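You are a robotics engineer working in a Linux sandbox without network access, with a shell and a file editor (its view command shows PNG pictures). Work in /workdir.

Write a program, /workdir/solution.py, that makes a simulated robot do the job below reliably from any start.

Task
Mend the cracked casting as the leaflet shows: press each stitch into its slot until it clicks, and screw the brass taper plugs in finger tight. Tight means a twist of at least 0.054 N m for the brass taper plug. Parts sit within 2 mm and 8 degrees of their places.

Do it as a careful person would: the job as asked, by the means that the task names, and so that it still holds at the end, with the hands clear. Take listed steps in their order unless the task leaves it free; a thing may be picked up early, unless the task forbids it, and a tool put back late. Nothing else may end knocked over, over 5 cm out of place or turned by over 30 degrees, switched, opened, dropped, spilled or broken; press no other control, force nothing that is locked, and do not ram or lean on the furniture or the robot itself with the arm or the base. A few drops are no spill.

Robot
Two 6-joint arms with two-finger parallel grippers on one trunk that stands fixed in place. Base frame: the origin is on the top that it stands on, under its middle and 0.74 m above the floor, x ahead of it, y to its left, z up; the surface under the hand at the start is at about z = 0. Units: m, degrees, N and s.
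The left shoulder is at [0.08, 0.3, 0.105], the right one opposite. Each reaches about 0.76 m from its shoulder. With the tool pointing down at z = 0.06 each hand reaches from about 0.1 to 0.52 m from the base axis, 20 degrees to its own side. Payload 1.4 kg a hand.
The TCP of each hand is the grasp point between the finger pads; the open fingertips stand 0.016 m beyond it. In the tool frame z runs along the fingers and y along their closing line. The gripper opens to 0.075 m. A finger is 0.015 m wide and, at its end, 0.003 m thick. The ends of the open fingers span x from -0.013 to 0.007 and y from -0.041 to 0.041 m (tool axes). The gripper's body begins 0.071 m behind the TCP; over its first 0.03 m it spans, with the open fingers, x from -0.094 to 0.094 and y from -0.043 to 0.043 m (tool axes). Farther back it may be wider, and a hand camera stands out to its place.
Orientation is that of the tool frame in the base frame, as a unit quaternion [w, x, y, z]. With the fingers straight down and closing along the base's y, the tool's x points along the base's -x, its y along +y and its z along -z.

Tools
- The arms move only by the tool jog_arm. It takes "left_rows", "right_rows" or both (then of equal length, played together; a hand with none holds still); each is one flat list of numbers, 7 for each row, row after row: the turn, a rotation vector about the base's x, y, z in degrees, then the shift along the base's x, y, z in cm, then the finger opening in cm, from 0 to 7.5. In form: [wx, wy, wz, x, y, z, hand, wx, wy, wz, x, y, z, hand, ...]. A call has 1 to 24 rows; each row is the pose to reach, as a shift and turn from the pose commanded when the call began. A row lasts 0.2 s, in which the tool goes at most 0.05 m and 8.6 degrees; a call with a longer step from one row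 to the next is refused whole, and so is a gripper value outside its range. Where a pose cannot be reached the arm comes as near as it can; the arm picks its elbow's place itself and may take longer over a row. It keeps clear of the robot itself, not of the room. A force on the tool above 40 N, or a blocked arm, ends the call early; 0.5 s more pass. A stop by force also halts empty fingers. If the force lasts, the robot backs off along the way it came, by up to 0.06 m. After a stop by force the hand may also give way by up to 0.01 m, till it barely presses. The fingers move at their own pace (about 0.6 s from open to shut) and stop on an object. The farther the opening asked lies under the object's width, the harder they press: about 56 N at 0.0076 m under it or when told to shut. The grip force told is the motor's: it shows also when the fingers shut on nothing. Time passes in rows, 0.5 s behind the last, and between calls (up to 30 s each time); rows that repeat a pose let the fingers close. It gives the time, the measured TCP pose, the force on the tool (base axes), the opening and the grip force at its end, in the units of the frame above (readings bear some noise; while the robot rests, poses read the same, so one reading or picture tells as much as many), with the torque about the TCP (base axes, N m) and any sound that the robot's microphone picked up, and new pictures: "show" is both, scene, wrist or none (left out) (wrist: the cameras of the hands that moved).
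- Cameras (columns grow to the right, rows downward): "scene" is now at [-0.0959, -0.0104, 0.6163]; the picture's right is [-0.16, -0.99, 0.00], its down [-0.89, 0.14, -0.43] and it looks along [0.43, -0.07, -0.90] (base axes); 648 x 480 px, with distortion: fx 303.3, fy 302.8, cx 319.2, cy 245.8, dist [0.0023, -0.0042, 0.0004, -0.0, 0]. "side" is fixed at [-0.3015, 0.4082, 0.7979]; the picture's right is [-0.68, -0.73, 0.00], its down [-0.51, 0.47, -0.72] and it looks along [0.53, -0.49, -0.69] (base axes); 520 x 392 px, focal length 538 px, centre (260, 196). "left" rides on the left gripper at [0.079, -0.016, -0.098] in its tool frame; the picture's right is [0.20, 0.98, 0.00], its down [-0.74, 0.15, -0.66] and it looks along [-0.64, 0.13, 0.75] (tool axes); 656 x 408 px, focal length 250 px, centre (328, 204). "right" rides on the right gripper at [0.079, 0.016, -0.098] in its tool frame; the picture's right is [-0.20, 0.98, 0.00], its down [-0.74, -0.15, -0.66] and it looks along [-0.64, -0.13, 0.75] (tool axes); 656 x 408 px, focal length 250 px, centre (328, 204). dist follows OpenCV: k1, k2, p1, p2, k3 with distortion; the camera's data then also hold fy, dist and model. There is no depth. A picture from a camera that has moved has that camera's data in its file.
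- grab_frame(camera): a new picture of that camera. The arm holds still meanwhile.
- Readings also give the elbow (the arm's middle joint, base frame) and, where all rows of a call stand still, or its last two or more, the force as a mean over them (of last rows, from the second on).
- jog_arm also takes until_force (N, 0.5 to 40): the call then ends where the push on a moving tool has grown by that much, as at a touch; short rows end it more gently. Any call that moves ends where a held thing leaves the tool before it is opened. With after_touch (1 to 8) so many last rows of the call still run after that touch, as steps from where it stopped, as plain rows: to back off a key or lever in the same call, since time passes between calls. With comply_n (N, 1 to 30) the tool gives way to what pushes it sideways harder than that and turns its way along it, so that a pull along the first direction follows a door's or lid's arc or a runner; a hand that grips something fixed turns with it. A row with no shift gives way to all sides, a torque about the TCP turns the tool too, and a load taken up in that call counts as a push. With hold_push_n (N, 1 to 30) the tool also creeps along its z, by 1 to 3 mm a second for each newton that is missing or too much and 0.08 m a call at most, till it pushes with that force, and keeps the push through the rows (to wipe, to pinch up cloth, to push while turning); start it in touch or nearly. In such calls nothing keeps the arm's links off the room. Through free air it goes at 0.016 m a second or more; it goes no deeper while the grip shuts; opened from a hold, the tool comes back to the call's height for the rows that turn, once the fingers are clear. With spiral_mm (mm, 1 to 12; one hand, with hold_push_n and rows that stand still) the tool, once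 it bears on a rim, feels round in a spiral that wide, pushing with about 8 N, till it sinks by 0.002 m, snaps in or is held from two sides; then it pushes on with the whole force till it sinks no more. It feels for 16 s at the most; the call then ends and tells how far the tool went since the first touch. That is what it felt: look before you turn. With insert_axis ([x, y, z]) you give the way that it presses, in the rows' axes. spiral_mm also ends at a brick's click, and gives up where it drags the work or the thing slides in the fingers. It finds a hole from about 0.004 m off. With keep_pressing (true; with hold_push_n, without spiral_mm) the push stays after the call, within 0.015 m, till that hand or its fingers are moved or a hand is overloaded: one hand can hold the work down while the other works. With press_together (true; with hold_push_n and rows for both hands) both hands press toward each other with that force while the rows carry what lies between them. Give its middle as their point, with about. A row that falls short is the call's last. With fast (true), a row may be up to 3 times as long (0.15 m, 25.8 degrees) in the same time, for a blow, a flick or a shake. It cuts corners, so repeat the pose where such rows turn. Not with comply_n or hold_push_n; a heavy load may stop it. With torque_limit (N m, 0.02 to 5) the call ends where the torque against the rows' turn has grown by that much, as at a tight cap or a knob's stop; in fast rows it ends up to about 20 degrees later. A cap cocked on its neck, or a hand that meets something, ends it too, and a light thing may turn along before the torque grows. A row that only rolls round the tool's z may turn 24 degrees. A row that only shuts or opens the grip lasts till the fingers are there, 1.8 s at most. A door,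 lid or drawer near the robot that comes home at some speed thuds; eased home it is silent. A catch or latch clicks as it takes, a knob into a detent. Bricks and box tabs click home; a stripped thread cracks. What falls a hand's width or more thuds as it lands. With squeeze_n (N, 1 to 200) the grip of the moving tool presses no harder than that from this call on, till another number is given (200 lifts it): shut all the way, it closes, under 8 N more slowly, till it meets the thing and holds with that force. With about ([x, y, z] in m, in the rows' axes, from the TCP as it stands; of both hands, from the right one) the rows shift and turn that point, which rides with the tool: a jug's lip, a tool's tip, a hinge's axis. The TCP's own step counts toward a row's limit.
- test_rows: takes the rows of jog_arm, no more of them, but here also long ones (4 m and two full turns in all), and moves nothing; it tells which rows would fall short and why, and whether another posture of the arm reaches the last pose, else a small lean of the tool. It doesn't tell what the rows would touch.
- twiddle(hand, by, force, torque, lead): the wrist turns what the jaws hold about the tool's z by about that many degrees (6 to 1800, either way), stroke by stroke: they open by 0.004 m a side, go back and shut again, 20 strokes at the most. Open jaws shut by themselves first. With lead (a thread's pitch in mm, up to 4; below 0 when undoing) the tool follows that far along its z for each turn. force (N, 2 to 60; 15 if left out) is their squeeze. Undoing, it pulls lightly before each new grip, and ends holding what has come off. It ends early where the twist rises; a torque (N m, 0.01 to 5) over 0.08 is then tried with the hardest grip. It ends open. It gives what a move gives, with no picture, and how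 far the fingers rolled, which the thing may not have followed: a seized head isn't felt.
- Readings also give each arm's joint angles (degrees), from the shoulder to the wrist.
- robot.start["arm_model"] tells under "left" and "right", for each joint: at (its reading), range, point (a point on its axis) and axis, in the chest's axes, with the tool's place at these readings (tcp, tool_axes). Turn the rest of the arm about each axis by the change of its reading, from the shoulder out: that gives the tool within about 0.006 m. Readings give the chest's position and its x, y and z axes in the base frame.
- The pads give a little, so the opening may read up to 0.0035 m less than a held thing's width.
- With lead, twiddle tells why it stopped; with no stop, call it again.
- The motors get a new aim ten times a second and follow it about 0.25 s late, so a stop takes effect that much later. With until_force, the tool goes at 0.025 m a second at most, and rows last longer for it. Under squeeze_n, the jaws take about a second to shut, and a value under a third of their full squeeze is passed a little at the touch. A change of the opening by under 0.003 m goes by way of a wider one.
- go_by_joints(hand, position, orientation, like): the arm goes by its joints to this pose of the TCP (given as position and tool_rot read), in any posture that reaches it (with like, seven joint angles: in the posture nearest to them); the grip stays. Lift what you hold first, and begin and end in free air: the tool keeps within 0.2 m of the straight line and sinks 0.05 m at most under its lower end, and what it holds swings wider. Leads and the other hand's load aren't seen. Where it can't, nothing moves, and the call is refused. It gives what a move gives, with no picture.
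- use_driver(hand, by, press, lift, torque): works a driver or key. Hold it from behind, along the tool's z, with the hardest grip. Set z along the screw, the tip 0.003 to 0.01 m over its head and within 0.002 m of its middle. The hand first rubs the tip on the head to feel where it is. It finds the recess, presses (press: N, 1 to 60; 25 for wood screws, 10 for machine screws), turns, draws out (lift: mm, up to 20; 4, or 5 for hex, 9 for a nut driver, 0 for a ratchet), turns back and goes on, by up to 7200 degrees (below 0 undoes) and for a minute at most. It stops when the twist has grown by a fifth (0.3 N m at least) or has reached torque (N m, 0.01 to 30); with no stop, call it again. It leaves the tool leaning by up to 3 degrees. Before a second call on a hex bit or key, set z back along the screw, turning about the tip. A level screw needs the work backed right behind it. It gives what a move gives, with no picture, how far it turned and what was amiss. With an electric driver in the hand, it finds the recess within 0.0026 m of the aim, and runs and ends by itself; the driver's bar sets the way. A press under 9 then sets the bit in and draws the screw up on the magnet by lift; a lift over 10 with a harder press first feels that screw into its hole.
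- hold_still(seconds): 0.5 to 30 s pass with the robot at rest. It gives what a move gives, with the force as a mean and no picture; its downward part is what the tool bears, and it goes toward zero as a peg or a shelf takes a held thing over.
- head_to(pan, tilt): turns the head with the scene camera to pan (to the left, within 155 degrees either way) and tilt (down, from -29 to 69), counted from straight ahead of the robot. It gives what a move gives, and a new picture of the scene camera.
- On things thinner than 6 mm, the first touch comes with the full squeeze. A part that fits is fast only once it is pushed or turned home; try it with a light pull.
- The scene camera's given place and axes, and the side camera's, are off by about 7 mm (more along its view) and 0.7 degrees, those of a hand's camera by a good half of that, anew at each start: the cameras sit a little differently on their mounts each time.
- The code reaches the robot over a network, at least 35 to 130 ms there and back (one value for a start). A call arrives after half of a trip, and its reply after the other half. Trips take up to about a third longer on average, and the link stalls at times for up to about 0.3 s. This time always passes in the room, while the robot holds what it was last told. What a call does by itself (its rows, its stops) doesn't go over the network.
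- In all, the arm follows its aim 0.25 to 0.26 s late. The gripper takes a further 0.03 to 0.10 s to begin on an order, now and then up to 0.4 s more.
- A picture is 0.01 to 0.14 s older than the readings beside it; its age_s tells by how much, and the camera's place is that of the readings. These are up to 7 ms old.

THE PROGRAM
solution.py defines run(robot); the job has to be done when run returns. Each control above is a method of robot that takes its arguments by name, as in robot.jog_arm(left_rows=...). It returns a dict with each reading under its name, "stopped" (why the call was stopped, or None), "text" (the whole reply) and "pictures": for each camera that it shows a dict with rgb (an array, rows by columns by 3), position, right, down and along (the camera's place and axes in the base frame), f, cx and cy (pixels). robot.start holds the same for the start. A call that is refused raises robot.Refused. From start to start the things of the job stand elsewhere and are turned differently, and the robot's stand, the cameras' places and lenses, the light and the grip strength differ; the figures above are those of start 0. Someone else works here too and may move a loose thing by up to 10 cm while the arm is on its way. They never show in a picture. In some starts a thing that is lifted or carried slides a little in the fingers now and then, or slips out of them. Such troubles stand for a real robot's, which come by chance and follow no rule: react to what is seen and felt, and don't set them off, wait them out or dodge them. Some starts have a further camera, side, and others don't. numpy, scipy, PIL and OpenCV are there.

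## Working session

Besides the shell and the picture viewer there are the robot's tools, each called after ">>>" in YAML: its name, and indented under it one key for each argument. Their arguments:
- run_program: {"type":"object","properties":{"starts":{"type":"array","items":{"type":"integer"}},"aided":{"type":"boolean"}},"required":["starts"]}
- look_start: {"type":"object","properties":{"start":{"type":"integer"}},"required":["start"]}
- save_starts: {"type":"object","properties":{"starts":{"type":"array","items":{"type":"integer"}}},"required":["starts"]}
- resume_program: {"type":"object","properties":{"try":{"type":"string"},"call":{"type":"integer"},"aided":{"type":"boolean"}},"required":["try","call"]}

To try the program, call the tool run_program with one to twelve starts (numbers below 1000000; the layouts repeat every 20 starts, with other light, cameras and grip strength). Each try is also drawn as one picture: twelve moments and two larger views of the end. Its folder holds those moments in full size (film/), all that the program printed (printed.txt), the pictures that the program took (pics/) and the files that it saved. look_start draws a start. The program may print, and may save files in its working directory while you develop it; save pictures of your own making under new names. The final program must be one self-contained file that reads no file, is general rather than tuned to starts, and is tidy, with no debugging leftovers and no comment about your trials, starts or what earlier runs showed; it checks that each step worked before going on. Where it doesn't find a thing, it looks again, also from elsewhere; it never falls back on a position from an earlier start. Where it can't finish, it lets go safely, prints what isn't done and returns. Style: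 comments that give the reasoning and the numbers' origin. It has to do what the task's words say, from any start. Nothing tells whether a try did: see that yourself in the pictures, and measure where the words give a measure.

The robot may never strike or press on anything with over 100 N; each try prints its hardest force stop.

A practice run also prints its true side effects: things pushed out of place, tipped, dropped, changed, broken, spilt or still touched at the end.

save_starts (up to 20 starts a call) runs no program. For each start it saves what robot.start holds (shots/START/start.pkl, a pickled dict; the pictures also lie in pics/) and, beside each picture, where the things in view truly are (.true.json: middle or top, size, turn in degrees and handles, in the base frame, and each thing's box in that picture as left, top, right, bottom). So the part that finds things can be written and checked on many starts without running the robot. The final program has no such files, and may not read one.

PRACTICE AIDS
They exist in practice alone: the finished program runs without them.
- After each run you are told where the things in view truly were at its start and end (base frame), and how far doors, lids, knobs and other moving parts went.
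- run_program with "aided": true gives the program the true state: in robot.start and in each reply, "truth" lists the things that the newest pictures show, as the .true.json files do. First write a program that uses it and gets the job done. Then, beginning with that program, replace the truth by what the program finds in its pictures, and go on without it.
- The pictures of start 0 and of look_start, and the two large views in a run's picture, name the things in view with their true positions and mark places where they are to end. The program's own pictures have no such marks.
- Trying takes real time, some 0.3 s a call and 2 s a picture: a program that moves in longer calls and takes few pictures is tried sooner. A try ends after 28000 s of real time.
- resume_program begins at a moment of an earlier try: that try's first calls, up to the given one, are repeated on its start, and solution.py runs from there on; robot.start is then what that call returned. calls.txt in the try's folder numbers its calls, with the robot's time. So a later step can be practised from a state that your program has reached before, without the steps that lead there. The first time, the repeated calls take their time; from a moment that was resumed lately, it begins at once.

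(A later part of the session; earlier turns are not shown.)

>>> run_program:
  starts: [20,21,22,23,24,30,31,32,34,37,38,39]
  aided: true

```text
start 20: the program ran to its end; ended at 557 s after 484 calls; force stops 0; side effects: none; picture: runs/026_start20/film.png
truly, at the start (base frame, m): long stitch middle [0.337, 0.109, 0.009], turned 74.0 degrees; brass taper plug middle [0.334, -0.074, 0.018], turned -69.0 degrees; medium stitch middle [0.127, 0.045, 0.009], turned 54.0 degrees; brass taper plug middle [0.345, -0.296, 0.018], turned 179.0 degrees; medium stitch middle [0.197, -0.04, 0.009], turned -113.0 degrees; brass taper plug middle [0.327, -0.477, 0.018], turned 16.0 degrees; short stitch middle [0.259, 0.193, 0.009], turned -168.0 degrees; brass taper plug middle [0.161, -0.255, 0.006], turned 3.0 degrees; short stitch middle [0.184, 0.214, 0.009], turned -42.0 degrees; brass taper plug middle [0.125, -0.222, 0.018], turned -97.0 degrees; leaflet middle [0.514, -0.246, 0.133], turned -91.0 degrees; yellow plug middle [0.285, 0.337, 0.006], turned 179.0 degrees; winding tester middle [0.41, 0.455, 0.055], turned -90.0 degrees; black plug middle [0.253, 0.281, 0.006], turned 179.0 degrees; blue plug middle [0.221, 0.337, 0.006], turned 179.0 degrees; drilled block middle [0.24, -0.42, 0.011], turned -90.0 degrees
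truly, at the end (base frame, m): long stitch middle [0.337, 0.109, 0.009], turned 74.0 degrees; brass taper plug middle [0.334, -0.074, 0.018], turned -69.0 degrees; medium stitch middle [0.127, 0.045, 0.009], turned 54.0 degrees; brass taper plug middle [0.345, -0.296, 0.018], turned 179.0 degrees; medium stitch middle [0.246, -0.124, 0.025], turned 90.0 degrees; brass taper plug middle [0.327, -0.477, 0.018], turned 16.0 degrees; short stitch middle [0.259, 0.193, 0.009], turned -168.0 degrees; brass taper plug middle [0.161, -0.258, 0.006], turned 0.0 degrees; short stitch middle [0.184, 0.214, 0.009], turned -42.0 degrees; brass taper plug middle [0.373, -0.186, 0.018], turned -179.0 degrees; drilled block middle [0.24, -0.42, 0.011], turned -90.0 degrees; red plug middle [0.157, 0.337, 0.006], turned 179.0 degrees; blue plug middle [0.221, 0.337, 0.006], turned 179.0 degrees; grey plug middle [0.125, 0.281, 0.006], turned 179.0 degrees; brown plug middle [0.189, 0.281, 0.006], turned 179.0 degrees; yellow plug middle [0.285, 0.337, 0.006], turned 179.0 degrees
At a medium part, the fingers met something on the way down; trying another way.
Place 6: the hand was held up; trying again.
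Place 6: the hand was held up; trying again.

start 21: the program ran to its end; ended at 717 s after 409 calls; force stops 0; side effects: none; picture: runs/026_start21/film.png
truly, at the start (base frame, m): long stitch middle [0.189, -0.167, 0.009], turned -147.0 degrees; brass taper plug middle [0.199, -0.314, 0.018], turned -104.0 degrees; medium stitch middle [0.186, -0.083, 0.009], turned -17.0 degrees; brass taper plug middle [0.17, -0.252, 0.018], turned -122.0 degrees; medium stitch middle [0.197, -0.007, 0.009], turned 62.0 degrees; brass taper plug middle [0.233, -0.581, 0.018], turned -159.0 degrees; short stitch middle [0.391, -0.038, 0.009], turned 160.0 degrees; brass taper plug middle [0.383, -0.139, 0.018], turned -117.0 degrees; short stitch middle [0.382, 0.014, 0.009], turned 92.0 degrees; brass taper plug middle [0.204, -0.472, 0.018], turned -175.0 degrees; leaflet middle [0.523, -0.308, 0.133], turned -87.0 degrees; yellow plug middle [0.335, 0.287, 0.006], turned 179.0 degrees; winding tester middle [0.46, 0.405, 0.055], turned -90.0 degrees; black plug middle [0.303, 0.231, 0.006], turned 179.0 degrees; blue plug middle [0.271, 0.287, 0.006], turned 179.0 degrees; brown plug middle [0.239, 0.231, 0.006], turned 179.0 degrees
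truly, at the end (base frame, m): long stitch middle [0.189, -0.167, 0.009], turned -147.0 degrees; brass taper plug middle [0.301, -0.321, 0.031], turned -139.0 degrees; medium stitch middle [0.186, -0.083, 0.009], turned -17.0 degrees; brass taper plug middle [0.292, -0.279, 0.031], turned -79.0 degrees; medium stitch middle [0.197, -0.007, 0.009], turned 62.0 degrees; brass taper plug middle [0.233, -0.581, 0.018], turned -159.0 degrees; short stitch middle [0.285, -0.258, 0.025], turned 90.0 degrees; brass taper plug middle [0.383, -0.139, 0.018], turned -117.0 degrees; short stitch middle [0.298, -0.3, 0.025], turned 90.0 degrees; brass taper plug middle [0.204, -0.472, 0.018], turned -175.0 degrees; drilled block middle [0.29, -0.47, 0.011], turned -90.0 degrees; red plug middle [0.207, 0.287, 0.006], turned 179.0 degrees; blue plug middle [0.271, 0.287, 0.006], turned 179.0 degrees; grey plug middle [0.175, 0.231, 0.006], turned 179.0 degrees; brown plug middle [0.239, 0.231, 0.006], turned 179.0 degrees; yellow plug middle [0.335, 0.287, 0.006], turned 179.0 degrees

start 22: the program ran to its end; ended at 588 s after 282 calls; force stops 0; side effects: none; picture: runs/026_start22/film.png
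truly, at the start (base frame, m): long stitch middle [0.246, -0.004, 0.009], turned 118.0 degrees; brass taper plug middle [0.464, -0.244, 0.018], turned -133.0 degrees; medium stitch middle [0.414, 0.053, 0.009], turned 54.0 degrees; brass taper plug middle [0.424, -0.227, 0.018], turned 32.0 degrees; medium stitch middle [0.205, 0.157, 0.009], turned 171.0 degrees; brass taper plug middle [0.268, -0.366, 0.006], turned -151.0 degrees; short stitch middle [0.446, -0.001, 0.009], turned 124.0 degrees; brass taper plug middle [0.242, -0.415, 0.018], turned -92.0 degrees; short stitch middle [0.425, 0.172, 0.009], turned 82.0 degrees; brass taper plug middle [0.271, -0.393, 0.018], turned 151.0 degrees; black plug middle [0.353, 0.331, 0.006], turned 179.0 degrees; yellow plug middle [0.385, 0.387, 0.006], turned 179.0 degrees; brown plug middle [0.289, 0.331, 0.006], turned 179.0 degrees; blue plug middle [0.321, 0.387, 0.006], turned 179.0 degrees; red plug middle [0.257, 0.387, 0.006], turned 179.0 degrees; drilled block middle [0.216, -0.282, 0.011], turned -77.0 degrees
truly, at the end (base frame, m): long stitch middle [0.246, -0.004, 0.009], turned 118.0 degrees; brass taper plug middle [0.464, -0.244, 0.018], turned -133.0 degrees; medium stitch middle [0.414, 0.053, 0.009], turned 54.0 degrees; brass taper plug middle [0.424, -0.227, 0.018], turned 32.0 degrees; medium stitch middle [0.205, 0.157, 0.009], turned 171.0 degrees; brass taper plug middle [0.268, -0.366, 0.006], turned -151.0 degrees; short stitch middle [0.446, -0.001, 0.009], turned 124.0 degrees; brass taper plug middle [0.242, -0.415, 0.018], turned -92.0 degrees; short stitch middle [0.425, 0.172, 0.009], turned 82.0 degrees; brass taper plug middle [0.271, -0.393, 0.018], turned 151.0 degrees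; red plug middle [0.257, 0.387, 0.006], turned 179.0 degrees; grey plug middle [0.225, 0.331, 0.006], turned 179.0 degrees; blue plug middle [0.321, 0.387, 0.006], turned 179.0 degrees; drilled block middle [0.216, -0.282, 0.011], turned -77.0 degrees; brown plug middle [0.289, 0.331, 0.006], turned 179.0 degrees; yellow plug middle [0.385, 0.387, 0.006], turned 179.0 degrees
Place 6: the plug part is not where it was; trying again.
Place 6: the plug part is not where it was; trying again.
At a plug part, the fingers did not close on the part; trying another way.
At a plug part, the fingers did not close on the part; trying another way.
Place 6: the plug part is not where it was; trying again.

start 23: the program crashed; ended at 279 s after 240 calls; force stops 0; side effects: none; picture: runs/026_start23/film.png
truly, at the start (base frame, m): long stitch middle [0.326, 0.274, 0.009], turned -130.0 degrees; brass taper plug middle [0.35, -0.195, 0.018], turned 178.0 degrees; medium stitch middle [0.139, 0.202, 0.009], turned 31.0 degrees; brass taper plug middle [0.124, -0.336, 0.018], turned 40.0 degrees; medium stitch middle [0.127, 0.114, 0.009], turned 8.0 degrees; brass taper plug middle [0.129, -0.123, 0.018], turned 42.0 degrees; short stitch middle [0.192, 0.064, 0.009], turned -86.0 degrees; brass taper plug middle [0.129, -0.011, 0.018], turned 56.0 degrees; short stitch middle [0.349, 0.181, 0.009], turned 80.0 degrees; brass taper plug middle [0.337, -0.319, 0.018], turned -68.0 degrees; drilled block middle [0.24, -0.32, 0.011], turned -90.0 degrees; black plug middle [0.253, 0.381, 0.006], turned 179.0 degrees; leaflet middle [0.529, -0.14, 0.133], turned -96.0 degrees; yellow plug middle [0.285, 0.437, 0.006], turned 179.0 degrees; grooved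 block middle [0.24, 0.18, 0.01], turned -90.0 degrees; brown plug middle [0.189, 0.381, 0.006], turned 179.0 degrees
truly, at the end (base frame, m): long stitch middle [0.244, 0.018, 0.025], turned -90.0 degrees; brass taper plug middle [0.35, -0.195, 0.018], turned 178.0 degrees; medium stitch middle [0.139, 0.202, 0.009], turned 31.0 degrees; brass taper plug middle [0.124, -0.336, 0.018], turned 40.0 degrees; medium stitch middle [0.127, 0.114, 0.009], turned 8.0 degrees; brass taper plug middle [0.129, -0.123, 0.018], turned 42.0 degrees; short stitch middle [0.192, 0.064, 0.009], turned -86.0 degrees; brass taper plug middle [0.129, -0.011, 0.018], turned 56.0 degrees; short stitch middle [0.349, 0.181, 0.009], turned 80.0 degrees; brass taper plug middle [0.337, -0.319, 0.018], turned -68.0 degrees; drilled block middle [0.24, -0.32, 0.011], turned -90.0 degrees; yellow cloth middle [0.23, -0.766, 0.015], its own corners [[0.179, -0.763, 0.001], [0.183, -0.844, 0.001], [0.272, -0.78, 0.001], [0.232, -0.673, 0.001]], 25% lying open; leaflet middle [0.529, -0.14, 0.133], turned -96.0 degrees; red cloth middle [0.402, -0.77, 0.013], its own corners [[0.39, -0.79, 0.001], [0.481, -0.83, 0.012], [0.487, -0.788, 0.024], [0.411, -0.727, 0.001]], 30% lying open
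oute(hand, hand.readings_for(tool)))
    ~~~~~~~~~~~^^^^^^^^^^^^^^^^^^^^^^^^^^^^^^^^^^^^^^^^^^^
  File "solution.py", line 800, in follow
    raise Trouble("the arm was held up")
<run_path>.Trouble: the arm was held up

During handling of the above exception, another exception occurred:

Traceback (most recent call last):
  File "solution.py", line 2168, in _run
    try: job.fill(idx)
         ~~~~~~~~^^^^^
  File "solution.py", line 2141, in fill
    dump(self,'fill%d.pkl'%index);return _fill(self,index)
                                         ~~~~~^^^^^^^^^^^^
  File "solution.py", line 1983, in fill
    self.let_go()
    ~~~~~~~~~~~^^
  File "solution.py", line 1997, in let_go
    hand.rise(height)
    ~~~~~~~~~^^^^^^^^
  File "solution.py", line 785, in rise
    self.line(raised(self.goal, height), step)
    ~~~~~~~~~^^^^^^^^^^^^^^^^^^^^^^^^^^^^^^^^^
  File "solution.py", line 782, in line
    raise Trouble("the hand was held up")
<run_path>.Trouble: the hand was held up

During handling of the above exception, another exception occurred:

Traceback (most recent call last):
  File "solution.py", line 2170, in _run
    note('FAILED',t);job.let_go()
                     ~~~~~~~~~~^^
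  File "solution.py", line 1997, in let_go
    hand.rise(height)
    ~~~~~~~~~^^^^^^^^
  File "solution.py", line 785, in rise
    self.line(raised(self.goal, height), step)
    ~~~~~~~~~^^^^^^^^^^^^^^^^^^^^^^^^^^^^^^^^^
  File "solution.py", line 782, in line
    raise Trouble("the hand was held up")
<run_path>.Trouble: the hand was held up

During handling of the above exception, another exception occurred:

Traceback (most recent call last):
  File "solution.py", line 2145, in run
    try: _run(Counted(robot))
         ~~~~^^^^^^^^^^^^^^^^
  File "solution.py", line 2172, in _run
    except (Trouble,robot.Refused) as t: note('STOPPED',t);job.let_go()
                                                           ~~~~~~~~~~^^
  File "solution.py", line 1997, in let_go
    hand.rise(height)
    ~~~~~~~~~^^^^^^^^
  File "solution.py", line 785, in rise
    self.line(raised(self.goal, height), step)
    ~~~~~~~~~^^^^^^^^^^^^^^^^^^^^^^^^^^^^^^^^^
  File "solution.py", line 782, in line
    raise Trouble("the hand was held up")
<run_path>.Trouble: the hand was held up

start 24: the program ran to its end; ended at 492 s after 324 calls; force stops 0; side effects: none; picture: runs/026_start24/film.png
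truly, at the start (base frame, m): long stitch middle [0.173, -0.068, 0.009], turned -7.0 degrees; brass taper plug middle [0.205, -0.611, 0.018], turned -64.0 degrees; medium stitch middle [0.272, 0.132, 0.009], turned -149.0 degrees; brass taper plug middle [0.335, -0.237, 0.018], turned -174.0 degrees; medium stitch middle [0.185, 0.028, 0.009], turned 25.0 degrees; brass taper plug middle [0.341, -0.508, 0.018], turned -158.0 degrees; short stitch middle [0.36, -0.293, 0.009], turned -30.0 degrees; brass taper plug middle [0.242, -0.47, 0.029], turned -56.0 degrees; short stitch middle [0.324, 0.151, 0.009], turned 103.0 degrees; brass taper plug middle [0.16, -0.509, 0.018], turned -47.0 degrees; leaflet middle [0.523, -0.302, 0.133], turned -87.0 degrees; winding tester middle [0.41, 0.405, 0.055], turned -90.0 degrees; yellow plug middle [0.285, 0.287, 0.006], turned 179.0 degrees; black plug middle [0.253, 0.231, 0.006], turned 179.0 degrees; blue plug middle [0.221, 0.287, 0.006], turned 179.0 degrees; drilled block middle [0.266, -0.471, 0.011], turned -92.0 degrees
truly, at the end (base frame, m): long stitch middle [0.173, -0.068, 0.009], turned -7.0 degrees; brass taper plug middle [0.205, -0.611, 0.018], turned -64.0 degrees; medium stitch middle [0.272, 0.132, 0.009], turned -149.0 degrees; brass taper plug middle [0.335, -0.237, 0.018], turned -174.0 degrees; medium stitch middle [0.185, 0.028, 0.009], turned 25.0 degrees; brass taper plug middle [0.341, -0.508, 0.018], turned -158.0 degrees; short stitch middle [0.36, -0.293, 0.009], turned -30.0 degrees; brass taper plug middle [0.248, -0.153, 0.031], turned -78.0 degrees; short stitch middle [0.235, -0.258, 0.025], turned -91.0 degrees; brass taper plug middle [0.16, -0.509, 0.018], turned -47.0 degrees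; drilled block middle [0.266, -0.471, 0.011], turned -92.0 degrees; red plug middle [0.157, 0.287, 0.006], turned 179.0 degrees; blue plug middle [0.221, 0.287, 0.006], turned 179.0 degrees; electric motor middle [0.385, 0.67, 0.073], turned -90.0 degrees; grey plug middle [0.125, 0.231, 0.006], turned 179.0 degrees; yellow plug middle [0.285, 0.287, 0.006], turned 179.0 degrees

start 30: the program ran to its end; ended at 1063 s after 577 calls; force stops 0; side effects: none; picture: runs/026_start30/film.png
truly, at the start (base frame, m): long stitch middle [0.131, -0.101, 0.009], turned 97.0 degrees; brass taper plug middle [0.223, -0.56, 0.018], turned 13.0 degrees; medium stitch middle [0.342, 0.085, 0.009], turned 2.0 degrees; brass taper plug middle [0.31, -0.344, 0.018], turned -50.0 degrees; medium stitch middle [0.37, 0.157, 0.005], turned -54.0 degrees; brass taper plug middle [0.336, -0.419, 0.006], turned 55.0 degrees; short stitch middle [0.14, -0.024, 0.009], turned -73.0 degrees; brass taper plug middle [0.144, -0.335, 0.018], turned -139.0 degrees; short stitch middle [0.134, -0.16, 0.009], turned -39.0 degrees; brass taper plug middle [0.173, -0.43, 0.006], turned 87.0 degrees; drilled block middle [0.259, -0.409, 0.011], turned -112.0 degrees; black plug middle [0.364, 0.195, 0.006], turned 149.0 degrees; yellow plug middle [0.285, 0.337, 0.006], turned 179.0 degrees; winding tester middle [0.41, 0.455, 0.055], turned -90.0 degrees; blue plug middle [0.221, 0.337, 0.006], turned 179.0 degrees; brown plug middle [0.189, 0.281, 0.006], turned 179.0 degrees
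truly, at the end (base frame, m): long stitch middle [0.131, -0.101, 0.009], turned 97.0 degrees; brass taper plug middle [0.223, -0.56, 0.018], turned 13.0 degrees; medium stitch middle [0.359, 0.031, 0.009], turned -59.0 degrees; brass taper plug middle [0.31, -0.344, 0.018], turned -50.0 degrees; medium stitch middle [0.37, 0.157, 0.005], turned -54.0 degrees; brass taper plug middle [0.248, -0.103, 0.031], turned -140.0 degrees; short stitch middle [0.14, -0.024, 0.009], turned -73.0 degrees; brass taper plug middle [0.144, -0.335, 0.018], turned -139.0 degrees; short stitch middle [0.134, -0.16, 0.009], turned -39.0 degrees; brass taper plug middle [0.24, -0.145, 0.031], turned -22.0 degrees; red plug middle [0.157, 0.337, 0.006], turned 179.0 degrees; drilled block middle [0.259, -0.409, 0.011], turned -112.0 degrees; blue plug middle [0.221, 0.337, 0.006], turned 179.0 degrees; grey plug middle [0.125, 0.281, 0.006], turned 179.0 degrees; brown plug middle [0.189, 0.281, 0.006], turned 179.0 degrees; yellow plug middle [0.285, 0.337, 0.006], turned 179.0 degrees

start 31: the program ran to its end; ended at 546 s after 295 calls; force stops 0; side effects: none; picture: runs/026_start31/film.png
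truly, at the start (base frame, m): long stitch middle [0.227, 0.13, 0.009], turned 138.0 degrees; brass taper plug middle [0.458, -0.033, 0.018], turned 104.0 degrees; medium stitch middle [0.354, 0.265, 0.009], turned -101.0 degrees; brass taper plug middle [0.453, -0.078, 0.018], turned -179.0 degrees; medium stitch middle [0.244, -0.004, 0.009], turned -4.0 degrees; brass taper plug middle [0.235, -0.276, 0.018], turned -50.0 degrees; short stitch middle [0.225, -0.228, 0.009], turned 58.0 degrees; brass taper plug middle [0.308, -0.274, 0.018], turned -31.0 degrees; short stitch middle [0.446, 0.079, 0.009], turned -16.0 degrees; brass taper plug middle [0.432, -0.34, 0.018], turned 50.0 degrees; black plug middle [0.353, 0.331, 0.006], turned 179.0 degrees; drilled block middle [0.34, -0.37, 0.011], turned -90.0 degrees; yellow plug middle [0.385, 0.387, 0.006], turned 179.0 degrees; brown plug middle [0.289, 0.331, 0.006], turned 179.0 degrees; blue plug middle [0.321, 0.387, 0.006], turned 179.0 degrees; grooved block middle [0.359, 0.16, 0.01], turned -82.0 degrees
truly, at the end (base frame, m): long stitch middle [0.227, 0.13, 0.009], turned 138.0 degrees; brass taper plug middle [0.348, -0.053, 0.031], turned 104.0 degrees; medium stitch middle [0.346, -0.074, 0.025], turned 90.0 degrees; brass taper plug middle [0.453, -0.078, 0.018], turned -179.0 degrees; medium stitch middle [0.244, -0.004, 0.009], turned -4.0 degrees; brass taper plug middle [0.235, -0.276, 0.018], turned -50.0 degrees; short stitch middle [0.225, -0.228, 0.009], turned 58.0 degrees; brass taper plug middle [0.308, -0.274, 0.018], turned -31.0 degrees; short stitch middle [0.446, 0.079, 0.009], turned -16.0 degrees; brass taper plug middle [0.432, -0.34, 0.018], turned 50.0 degrees;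 red plug middle [0.257, 0.387, 0.006], turned 179.0 degrees; grey plug middle [0.225, 0.331, 0.006], turned 179.0 degrees; blue plug middle [0.321, 0.387, 0.006], turned 179.0 degrees; brown plug middle [0.289, 0.331, 0.006], turned 179.0 degrees; drilled block middle [0.34, -0.37, 0.011], turned -90.0 degrees; yellow plug middle [0.385, 0.387, 0.006], turned 179.0 degrees

start 32: the program ran to its end; ended at 472 s after 251 calls; force stops 0; side effects: none; picture: runs/026_start32/film.png
truly, at the start (base frame, m): long stitch middle [0.248, 0.202, 0.009], turned 159.0 degrees; brass taper plug middle [0.415, -0.347, 0.018], turned 91.0 degrees; medium stitch middle [0.223, 0.048, 0.009], turned -41.0 degrees; brass taper plug middle [0.256, 0.001, 0.006], turned 17.0 degrees; medium stitch middle [0.446, -0.174, 0.009], turned -174.0 degrees; brass taper plug middle [0.258, -0.296, 0.018], turned 25.0 degrees; short stitch middle [0.341, 0.241, 0.009], turned 54.0 degrees; brass taper plug middle [0.425, -0.428, 0.018], turned 63.0 degrees; short stitch middle [0.46, -0.022, 0.009], turned -13.0 degrees; black plug middle [0.353, 0.331, 0.006], turned 179.0 degrees; yellow plug middle [0.385, 0.387, 0.006], turned 179.0 degrees; brown plug middle [0.289, 0.331, 0.006], turned 179.0 degrees; blue plug middle [0.321, 0.387, 0.006], turned 179.0 degrees; red plug middle [0.257, 0.387, 0.006], turned 179.0 degrees; grooved block middle [0.34, 0.13, 0.01], turned -90.0 degrees; grey plug middle [0.225, 0.331, 0.006], turned 179.0 degrees
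truly, at the end (base frame, m): long stitch middle [0.248, 0.202, 0.009], turned 159.0 degrees; brass taper plug middle [0.415, -0.347, 0.018], turned 91.0 degrees; medium stitch middle [0.223, 0.048, 0.009], turned -41.0 degrees; brass taper plug middle [0.348, -0.053, 0.031], turned 104.0 degrees; medium stitch middle [0.446, -0.174, 0.009], turned -174.0 degrees; brass taper plug middle [0.258, -0.296, 0.018], turned 25.0 degrees; short stitch middle [0.341, 0.241, 0.009], turned 54.0 degrees; brass taper plug middle [0.425, -0.428, 0.018], turned 63.0 degrees; short stitch middle [0.46, -0.022, 0.009], turned -13.0 degrees; brass taper plug middle [0.278, -0.421, 0.018], turned 94.0 degrees; red plug middle [0.257, 0.387, 0.006], turned 179.0 degrees; grey plug middle [0.225, 0.331, 0.006], turned 179.0 degrees; blue plug middle [0.321, 0.387, 0.006], turned 179.0 degrees; brown plug middle [0.289, 0.331, 0.006], turned 179.0 degrees; drilled block middle [0.212, -0.256, 0.011], turned -100.0 degrees; yellow plug middle [0.385, 0.387, 0.006], turned 179.0 degrees

start 34: the program ran to its end; ended at 433 s after 238 calls; force stops 0; side effects: none; picture: runs/026_start34/film.png
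truly, at the start (base frame, m): long stitch middle [0.244, 0.102, 0.009], turned 101.0 degrees; brass taper plug middle [0.223, -0.36, 0.018], turned -44.0 degrees; medium stitch middle [0.357, 0.166, 0.009], turned -143.0 degrees; brass taper plug middle [0.285, -0.509, 0.018], turned 95.0 degrees; medium stitch middle [0.264, 0.028, 0.009], turned 162.0 degrees; brass taper plug middle [0.452, -0.33, 0.018], turned 17.0 degrees; short stitch middle [0.248, -0.066, 0.009], turned -112.0 degrees; brass taper plug middle [0.331, -0.235, 0.031], turned 15.0 degrees; short stitch middle [0.436, -0.138, 0.009], turned -134.0 degrees; brass taper plug middle [0.255, -0.444, 0.006], turned 67.0 degrees; yellow plug middle [0.385, 0.287, 0.006], turned 179.0 degrees; black plug middle [0.353, 0.231, 0.006], turned 179.0 degrees; blue plug middle [0.321, 0.287, 0.006], turned 179.0 degrees; winding tester middle [0.51, 0.405, 0.055], turned -90.0 degrees; brown plug middle [0.289, 0.231, 0.006], turned 179.0 degrees; red plug middle [0.257, 0.287, 0.006], turned 179.0 degrees
truly, at the end (base frame, m): long stitch middle [0.244, 0.102, 0.009], turned 101.0 degrees; brass taper plug middle [0.223, -0.36, 0.018], turned -44.0 degrees; medium stitch middle [0.357, 0.166, 0.009], turned -143.0 degrees; brass taper plug middle [0.285, -0.509, 0.018], turned 95.0 degrees; medium stitch middle [0.264, 0.028, 0.009], turned 162.0 degrees; brass taper plug middle [0.452, -0.33, 0.018], turned 17.0 degrees; short stitch middle [0.248, -0.066, 0.009], turned -112.0 degrees; brass taper plug middle [0.348, -0.153, 0.031], turned 44.0 degrees; short stitch middle [0.436, -0.138, 0.009], turned -134.0 degrees; brass taper plug middle [0.255, -0.444, 0.006], turned 67.0 degrees; drilled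 block middle [0.319, -0.442, 0.011], turned -69.0 degrees; red plug middle [0.257, 0.287, 0.006], turned 179.0 degrees; grey plug middle [0.225, 0.231, 0.006], turned 179.0 degrees; blue plug middle [0.321, 0.287, 0.006], turned 179.0 degrees; brown plug middle [0.289, 0.231, 0.006], turned 179.0 degrees; yellow plug middle [0.385, 0.287, 0.006], turned 179.0 degrees

start 37: the program ran to its end; ended at 486 s after 379 calls; force stops 0; side effects: none; picture: runs/026_start37/film.png
truly, at the start (base frame, m): long stitch middle [0.138, -0.221, 0.009], turned 176.0 degrees; brass taper plug middle [0.16, -0.485, 0.018], turned -118.0 degrees; medium stitch middle [0.127, -0.033, 0.009], turned 167.0 degrees; brass taper plug middle [0.152, -0.379, 0.018], turned 147.0 degrees; medium stitch middle [0.334, 0.049, 0.009], turned -171.0 degrees; brass taper plug middle [0.358, -0.298, 0.018], turned -56.0 degrees; short stitch middle [0.352, -0.073, 0.009], turned 5.0 degrees; brass taper plug middle [0.202, -0.366, 0.018], turned -155.0 degrees; short stitch middle [0.349, -0.173, 0.009], turned -103.0 degrees; winding tester middle [0.41, 0.405, 0.055], turned -90.0 degrees; drilled block middle [0.24, -0.47, 0.011], turned -90.0 degrees; yellow plug middle [0.285, 0.287, 0.006], turned 179.0 degrees; black plug middle [0.253, 0.231, 0.006], turned 179.0 degrees; blue plug middle [0.221, 0.287, 0.006], turned 179.0 degrees; brown plug middle [0.189, 0.231, 0.006], turned 179.0 degrees; wiring chart middle [0.584, 0.48, 0.198], turned -90.0 degrees
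truly, at the end (base frame, m): long stitch middle [0.244, -0.132, 0.025], turned 90.0 degrees; brass taper plug middle [0.16, -0.485, 0.018], turned -118.0 degrees; medium stitch middle [0.127, -0.033, 0.009], turned 167.0 degrees; brass taper plug middle [0.248, -0.153, 0.031], turned 103.0 degrees; medium stitch middle [0.334, 0.049, 0.009], turned -171.0 degrees; brass taper plug middle [0.358, -0.298, 0.018], turned -56.0 degrees; short stitch middle [0.352, -0.073, 0.009], turned 5.0 degrees; brass taper plug middle [0.202, -0.366, 0.018], turned -155.0 degrees; short stitch middle [0.349, -0.173, 0.009], turned -103.0 degrees; brass taper plug middle [0.127, -0.42, 0.018], turned -74.0 degrees; drilled block middle [0.24, -0.47, 0.011], turned -90.0 degrees; red plug middle [0.157, 0.287, 0.006], turned 179.0 degrees; blue plug middle [0.221, 0.287, 0.006], turned 179.0 degrees; electric motor middle [0.385, 0.67, 0.073], turned -90.0 degrees; grey plug middle [0.125, 0.231, 0.006], turned 179.0 degrees; yellow plug middle [0.285, 0.287, 0.006], turned 179.0 degrees

start 38: the program ran to its end; ended at 394 s after 171 calls; force stops 0; side effects: none; picture: runs/026_start38/film.png
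truly, at the start (base frame, m): long stitch middle [0.348, 0.224, 0.009], turned -165.0 degrees; brass taper plug middle [0.4, -0.464, 0.018], turned 113.0 degrees; medium stitch middle [0.369, 0.014, 0.009], turned -57.0 degrees; brass taper plug middle [0.221, -0.431, 0.018], turned 46.0 degrees; medium stitch middle [0.206, 0.039, 0.009], turned 138.0 degrees; brass taper plug middle [0.354, -0.404, 0.018], turned 115.0 degrees; short stitch middle [0.224, 0.123, 0.015], turned -113.0 degrees; brass taper plug middle [0.208, -0.49, 0.018], turned 81.0 degrees; short stitch middle [0.296, 0.204, 0.009], turned 146.0 degrees; brass taper plug middle [0.192, -0.229, 0.018], turned 94.0 degrees; yellow plug middle [0.335, 0.337, 0.006], turned 179.0 degrees; black plug middle [0.303, 0.281, 0.006], turned 179.0 degrees; blue plug middle [0.271, 0.337, 0.006], turned 179.0 degrees; winding tester middle [0.46, 0.455, 0.055], turned -90.0 degrees; brown plug middle [0.239, 0.281, 0.006], turned 179.0 degrees; drilled block middle [0.29, -0.42, 0.011], turned -90.0 degrees
truly, at the end (base frame, m): long stitch middle [0.348, 0.224, 0.009], turned -165.0 degrees; brass taper plug middle [0.4, -0.464, 0.018], turned 113.0 degrees; medium stitch middle [0.369, 0.014, 0.009], turned -57.0 degrees; brass taper plug middle [0.221, -0.431, 0.018], turned 46.0 degrees; medium stitch middle [0.296, -0.124, 0.025], turned 90.0 degrees; brass taper plug middle [0.354, -0.404, 0.018], turned 115.0 degrees; short stitch middle [0.224, 0.123, 0.015], turned -113.0 degrees; brass taper plug middle [0.208, -0.49, 0.018], turned 81.0 degrees; short stitch middle [0.296, 0.204, 0.009], turned 146.0 degrees; brass taper plug middle [0.192, -0.229, 0.018], turned 94.0 degrees; drilled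 block middle [0.29, -0.42, 0.011], turned -90.0 degrees; red plug middle [0.207, 0.337, 0.006], turned 179.0 degrees; blue plug middle [0.271, 0.337, 0.006], turned 179.0 degrees; grey plug middle [0.175, 0.281, 0.006], turned 179.0 degrees; brown plug middle [0.239, 0.281, 0.006], turned 179.0 degrees; yellow plug middle [0.335, 0.337, 0.006], turned 179.0 degrees

start 39: the program ran to its end; ended at 490 s after 288 calls; force stops 0; side effects: none; picture: runs/026_start39/film.png
truly, at the start (base frame, m): long stitch middle [0.125, -0.06, 0.009], turned -131.0 degrees; brass taper plug middle [0.362, -0.496, 0.018], turned -121.0 degrees; medium stitch middle [0.32, 0.082, 0.009], turned -121.0 degrees; brass taper plug middle [0.174, -0.62, 0.018], turned 111.0 degrees; medium stitch middle [0.254, 0.11, 0.009], turned -120.0 degrees; brass taper plug middle [0.354, -0.417, 0.018], turned 150.0 degrees; short stitch middle [0.119, -0.124, 0.009], turned 132.0 degrees; brass taper plug middle [0.13, -0.499, 0.018], turned 119.0 degrees; short stitch middle [0.154, 0.04, 0.009], turned 158.0 degrees; winding tester middle [0.41, 0.355, 0.055], turned -90.0 degrees; leaflet middle [0.529, -0.218, 0.133], turned -90.0 degrees; yellow plug middle [0.285, 0.237, 0.006], turned 179.0 degrees; wiring chart middle [0.584, 0.43, 0.198], turned -90.0 degrees; black plug middle [0.253, 0.181, 0.006], turned 179.0 degrees; blue plug middle [0.221, 0.237, 0.006], turned 179.0 degrees; brown plug middle [0.189, 0.181, 0.006], turned 179.0 degrees
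truly, at the end (base frame, m): long stitch middle [0.244, -0.182, 0.025], turned -90.0 degrees; brass taper plug middle [0.362, -0.496, 0.018], turned -121.0 degrees; medium stitch middle [0.32, 0.082, 0.009], turned -121.0 degrees; brass taper plug middle [0.174, -0.62, 0.018], turned 111.0 degrees; medium stitch middle [0.254, 0.11, 0.009], turned -120.0 degrees; brass taper plug middle [0.354, -0.417, 0.018], turned 150.0 degrees; short stitch middle [0.235, -0.308, 0.025], turned 90.0 degrees; brass taper plug middle [0.248, -0.203, 0.031], turned 104.0 degrees; short stitch middle [0.154, 0.04, 0.009], turned 158.0 degrees; brass taper plug middle [0.149, -0.415, 0.018], turned 151.0 degrees; drilled block middle [0.24, -0.52, 0.011], turned -90.0 degrees; electric motor middle [0.385, 0.62, 0.073], turned -90.0 degrees; red plug middle [0.157, 0.237, 0.006], turned 179.0 degrees; blue plug middle [0.221, 0.237, 0.006], turned 179.0 degrees; winding tester middle [0.41, 0.355, 0.055], turned -90.0 degrees; yellow plug middle [0.285, 0.237, 0.006], turned 179.0 degrees
```

```bash
cd /workdir; ls runs | tail -12; for s in 20 23; do echo "=== $s"; grep -vE "settled|casting |in fingers" runs/026_start$s/notes.txt | cut -c1-230 | tail -48; done
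```

```text
026_start20
026_start21
026_start22
026_start23
026_start24
026_start30
026_start31
026_start32
026_start34
026_start37
026_start38
026_start39
=== 20
  290    reply stopped in row 3 (right hand): the force on the tool changed by as much as was asked; the commanded pose now lies on the row's line, as far along as the tool got None
  295 MOVE 5 plug left set down 4.5 [ 148.1 -264.2   21.4  -23.4  -24.4  -85.1] [331.3  12.3  19.9  15.7 -27.2  58.6]
  310 refind plug ['0.82', '0.72'] [ 9.9 -3.  -1.4  0.1  1.2 -0.1] | me [ 158.3 -264.7    6.5] true [ 161. -255.    6.] y3 t90
  310 MOVE 5 plug left drag 0.0 [ 158.7 -268.2   31.1  -23.5  -23.5  -87.8] [ 144.7 -268.2   31.1  -23.5  -23.5  -87.8]
  315 refind plug ['0.93', '0.77'] [ 0.9  3.5 -1.1  0.2 -0.4 -0. ] | me [ 159.1 -261.3    5.4] true [ 161. -255.    6.] y3 t90
  322    reply stopped in row 13 (left hand): the force on the tool changed by as much as was asked; the commanded pose now lies on the row's line, as far along as the tool got None
  324    reply stopped in row 3 (left hand): the force on the tool changed by as much as was asked; the commanded pose now lies on the row's line, as far along as the tool got None
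  326 TROUBLE the hand was held up
  356 survey 4 [('short', np.float64(0.84)), ('short', np.float64(0.81)), ('long', np.float64(0.8)), ('plug', np.float64(0.78)), ('plug', np.float64(0.78)), ('plug', np.float64(0.77)), ('medium', np.float64(0.69)), ('plug', np.flo
  356 MOVE 5 plug right drag 0.0 [ 159.6 -266.2   30.2  -11.8   11.8   89.4] [ 145.6 -266.2   30.2  -11.8   11.8   89.4]
  364 refind plug ['0.83', '0.65'] [-0.2 -0.6 -0.6 -0.  -0.1 -0. ] | me [ 158.9 -261.     5.6] true [ 161. -255.    6.] y3 t90
  370    reply stopped in row 12 (right hand): the force on the tool changed by as much as was asked; the commanded pose now lies on the row's line, as far along as the tool got None
  371    reply stopped in row 3 (right hand): the force on the tool changed by as much as was asked; the commanded pose now lies on the row's line, as far along as the tool got None
  375 MOVE 5 plug left set down 3.0 [ 149.4 -263.3   19.1  -22.1  -23.7  -84.1] [331.3  12.3  19.9  15.7 -27.2  58.6]
  394 refind plug ['0.97', '0.81'] [ 9.9 -2.  -0.8 -0.3  0.4 -0.2] | me [ 159.3 -262.6    5. ] true [ 161. -256.    6.] y3 t90
  394 MOVE 5 plug left drag 0.0 [ 159.7 -263.    28.8  -31.3  -31.3  -86. ] [ 145.7 -263.    28.8  -31.3  -31.3  -86. ]
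  400 refind plug ['0.91', '0.80'] [-0.1  1.1  0.8 -0.3 -0.2  0.1] | me [ 159.1 -261.5    5.9] true [ 161. -256.    6.] y3 t90
  408 MOVE 5 plug left drag 0.0 [ 159.5 -265.    30.4  -23.5  -23.5  -87.8] [ 145.5 -265.    30.4  -23.5  -23.5  -87.8]
  414 refind plug ['0.91', '0.78'] [ 0.2 -1.2 -0.6 -0.1 -0.4 -0. ] | me [ 159.1 -262.6    5.3] true [ 161. -256.    6.] y3 t90
  418    reply stopped in row 3 (left hand): the force on the tool changed by as much as was asked; the commanded pose now lies on the row's line, as far along as the tool got None
  420    reply stopped in row 4 (left hand): the force on the tool changed by as much as was asked; the commanded pose now lies on the row's line, as far along as the tool got None
  422    reply stopped in row 7 (left hand): the force on the tool changed by as much as was asked; the commanded pose now lies on the row's line, as far along as the tool got None
  425 MOVE 5 plug left drag 0.0 [ 159.5 -266.1   29.8  -23.5  -23.5  -87.8] [ 145.5 -266.1   29.8  -23.5  -23.5  -87.8]
  430 refind plug ['0.90', '0.77'] [ 0.1 -0.4 -0.3 -0.1  0.2  0. ] | me [ 159.3 -263.1    5.1] true [ 161. -257.    6.] y3 t90
  437    reply stopped in row 12 (left hand): the force on the tool changed by as much as was asked; the commanded pose now lies on the row's line, as far along as the tool got None
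  438    reply stopped in row 4 (left hand): the force on the tool changed by as much as was asked; the commanded pose now lies on the row's line, as far along as the tool got None
  442 MOVE 5 plug left drag 0.0 [ 149.8 -266.2   29.7  -23.5  -23.5  -87.8] [ 135.8 -266.2   29.7  -23.5  -23.5  -87.8]
  447 refind plug ['0.95', '0.77'] [10.2 -0.7 -0.1 -0.1 -0.3 -0.1] | me [ 159.5 -263.5    5. ] true [ 161. -257.    6.] y3 t90
  447 MOVE 5 plug left drag 0.0 [ 159.9 -267.    29.6  -23.5  -23.5  -87.8] [ 145.9 -267.    29.6  -23.5  -23.5  -87.8]
  453 refind plug ['0.92', '0.78'] [-0.1 -0.2 -0.3 -0.1  0.2 -0. ] | me [ 159.5 -263.7    4.7] true [ 161. -257.    6.] y3 t90
  458    reply stopped in row 8 (left hand): the force on the tool changed by as much as was asked; the commanded pose now lies on the row's line, as far along as the tool got None
  459    reply stopped in row 1 (left hand): the force on the tool changed by as much as was asked; the commanded pose now lies on the row's line, as far along as the tool got None
  461    reply stopped in row 5 (left hand): the force on the tool changed by as much as was asked; the commanded pose now lies on the row's line, as far along as the tool got None
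  462    reply stopped in row 2 (left hand): the force on the tool changed by as much as was asked; the commanded pose now lies on the row's line, as far along as the tool got None
  463    reply stopped in row 2 (left hand): the force on the tool changed by as much as was asked; the commanded pose now lies on the row's line, as far along as the tool got None
  467 MOVE 5 plug left drag 0.0 [ 150.1 -267.1   29.4  -23.5  -23.5  -87.8] [ 136.1 -267.1   29.4  -23.5  -23.5  -87.8]
  472 refind plug ['0.95', '0.78'] [ 9.7 -0.   0.3 -0.1 -0.2 -0.1] | me [ 159.3 -263.6    5. ] true [ 161. -257.    6.] y3 t90
  472 MOVE 5 plug left drag 0.0 [ 159.7 -267.1   29.7  -23.5  -23.5  -87.8] [ 145.7 -267.1   29.7  -23.5  -23.5  -87.8]
  477 refind plug ['0.91', '0.77'] [-0.1 -0.2 -0.1 -0.   0.1  0. ] | me [ 159.3 -263.8    4.9] true [ 161. -257.    6.] y3 t90
  483    reply stopped in row 13 (left hand): the force on the tool changed by as much as was asked; the commanded pose now lies on the row's line, as far along as the tool got None
  484    reply stopped in row 3 (left hand): the force on the tool changed by as much as was asked; the commanded pose now lies on the row's line, as far along as the tool got None
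  486    reply stopped in row 3 (left hand): the force on the tool changed by as much as was asked; the commanded pose now lies on the row's line, as far along as the tool got None
  488 TROUBLE the hand was held up
  519 survey 4 [('short', np.float64(0.84)), ('short', np.float64(0.81)), ('long', np.float64(0.8)), ('plug', np.float64(0.78)), ('plug', np.float64(0.78)), ('plug', np.float64(0.77)), ('medium', np.float64(0.69)), ('plug', np.flo
  519 MOVE 5 plug left drag 0.0 [ 159.2 -266.6   30.8  -23.5  -23.5  -87.8] [ 145.2 -266.6   30.8  -23.5  -23.5  -87.8]
  536 refind plug ['0.92', '0.77'] [-0.  -0.5 -0.3  0.1 -0.1 -0. ] | me [ 159.1 -263.6    5.9] true [ 161. -258.    6.] y0 t90
  543    reply stopped in row 13 (left hand): the force on the tool changed by as much as was asked; the commanded pose now lies on the row's line, as far along as the tool got None
  546 FAILED twenty moves were not enough
=== 23
    0 LAYOUT 3
  164 survey 12 [('long', np.float64(0.84)), ('short', np.float64(0.83)), ('plug', np.float64(0.8)), ('plug', np.float64(0.79)), ('medium', np.float64(0.79)), ('plug', np.float64(0.79)), ('short', np.float64(0.78)), ('plug', np.fl
  164 DUMP fill0.pkl call 97
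  164 MOVE 0 long left insert 8.0 [322.3 269.9  25.5  -0.1  -0.1 -39.8] [240.8  17.1  49.3  -0.    0.   -0.2]
  173 refind long ['0.97', '0.80', '0.69'] [ 0.2  0.6 -1.  -0.1 -0.2  0.1] | me [318.8 273.4   7.7] true [326. 274.   9.] y-130 t0
  181 gripped 9.1 | me [318.8 273.4   7.7] true [327. 275.   9.] y-129 t1
  187    moved px [0.9 0.9] [-0.1 -0.   0.9 -0.1 -0.3  0.3]
  187 watch [  -5.7    0.   -25.8   -0.     0.  -180. ] False | me [235.5   7.5  62. ] true [243.   8.  63.] y-90 t1
  192    reply stopped in row 8 (left hand): the force on the tool changed by as much as was asked; the commanded pose now lies on the row's line, as far along as the tool got None
  194    reply stopped in row 4 (left hand): the force on the tool changed by as much as was asked; the commanded pose now lies on the row's line, as far along as the tool got None
  194    moved px [1.  1.1] [ 0.  -0.   0.9 -0.1 -0.2  0.1]
  194    standing 63 63 [ 0.3 -0.   0.6 -0.   0.   0. ]
  194 watch [  -5.4   -0.   -25.2    0.     0.  -180. ] True | me [237.3   6.6  32.5] true [245.   7.  33.] y-90 t0
  201    reply stopped in row 7 (left hand): the force on the tool changed by as much as was asked; the commanded pose now lies on the row's line, as far along as the tool got None
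  202    reply stopped in row 4 (left hand): the force on the tool changed by as much as was asked; the commanded pose now lies on the row's line, as far along as the tool got None
  203    moved px [0.2 0.1] [-0.4 -0.   0.3 -0.1 -0.5  0.1]
  203 watch [  -5.4   -0.   -25.2    0.     0.  -180. ] True | me [233.8  16.4  32.6] true [242.  17.  33.] y-90 t0
  203 LANDED 0 lead [-1.3  0.1 -0.  -0.  -0.  -0.2] at [-2.2 -0.8  0.1  0.4  0.3 -0.3] tips 8.4
  209    moved px [0.2 0. ] [-0.2 -0.   0.2 -0.  -0.4  0. ]
  209 watch [  -5.4   -0.   -25.2    0.     0.  -180. ] True | me [236.4  17.2  25.6] true [244.  18.  26.] y-90 t0
  209 LANDED 1 lead [ 0.2  0.6 -0.  -0.  -0.   0. ] at [ 0.4 -0.  -6.9  0.4 -0.   0.1] tips 8.4
  218    reply stopped in row 8 (left hand): the force on the tool changed by as much as was asked; the commanded pose now lies on the row's line, as far along as the tool got snap
  218 pressed 14 [ 0.6 -0.5 -0.5  0.4 -0.1  0.1]
  220 DUMP fill5.pkl call 135
  220 MOVE 5 plug left set down 4.5 [ 117.3 -327.9   38.4  -45.6  -32.4 -102. ] [ 374.6   57.9   38.5  -49.7  -28.7 -111.7]
  226 TROUBLE the arm was held up
  258 survey 4 [('short', np.float64(0.83)), ('plug', np.float64(0.8)), ('plug', np.float64(0.79)), ('medium', np.float64(0.79)), ('plug', np.float64(0.79)), ('short', np.float64(0.78)), ('medium', np.float64(0.77)), ('plug', np.f
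  258 MOVE 5 plug left set down 4.5 [ 111.6 -327.6   38.7  -29.4  -41.3  -66.5] [ 374.6   57.9   38.5  -49.7  -28.7 -111.7]
  274 TROUBLE the arm was held up
  276 FAILED the hand was held up
  278 STOPPED the hand was held up
```

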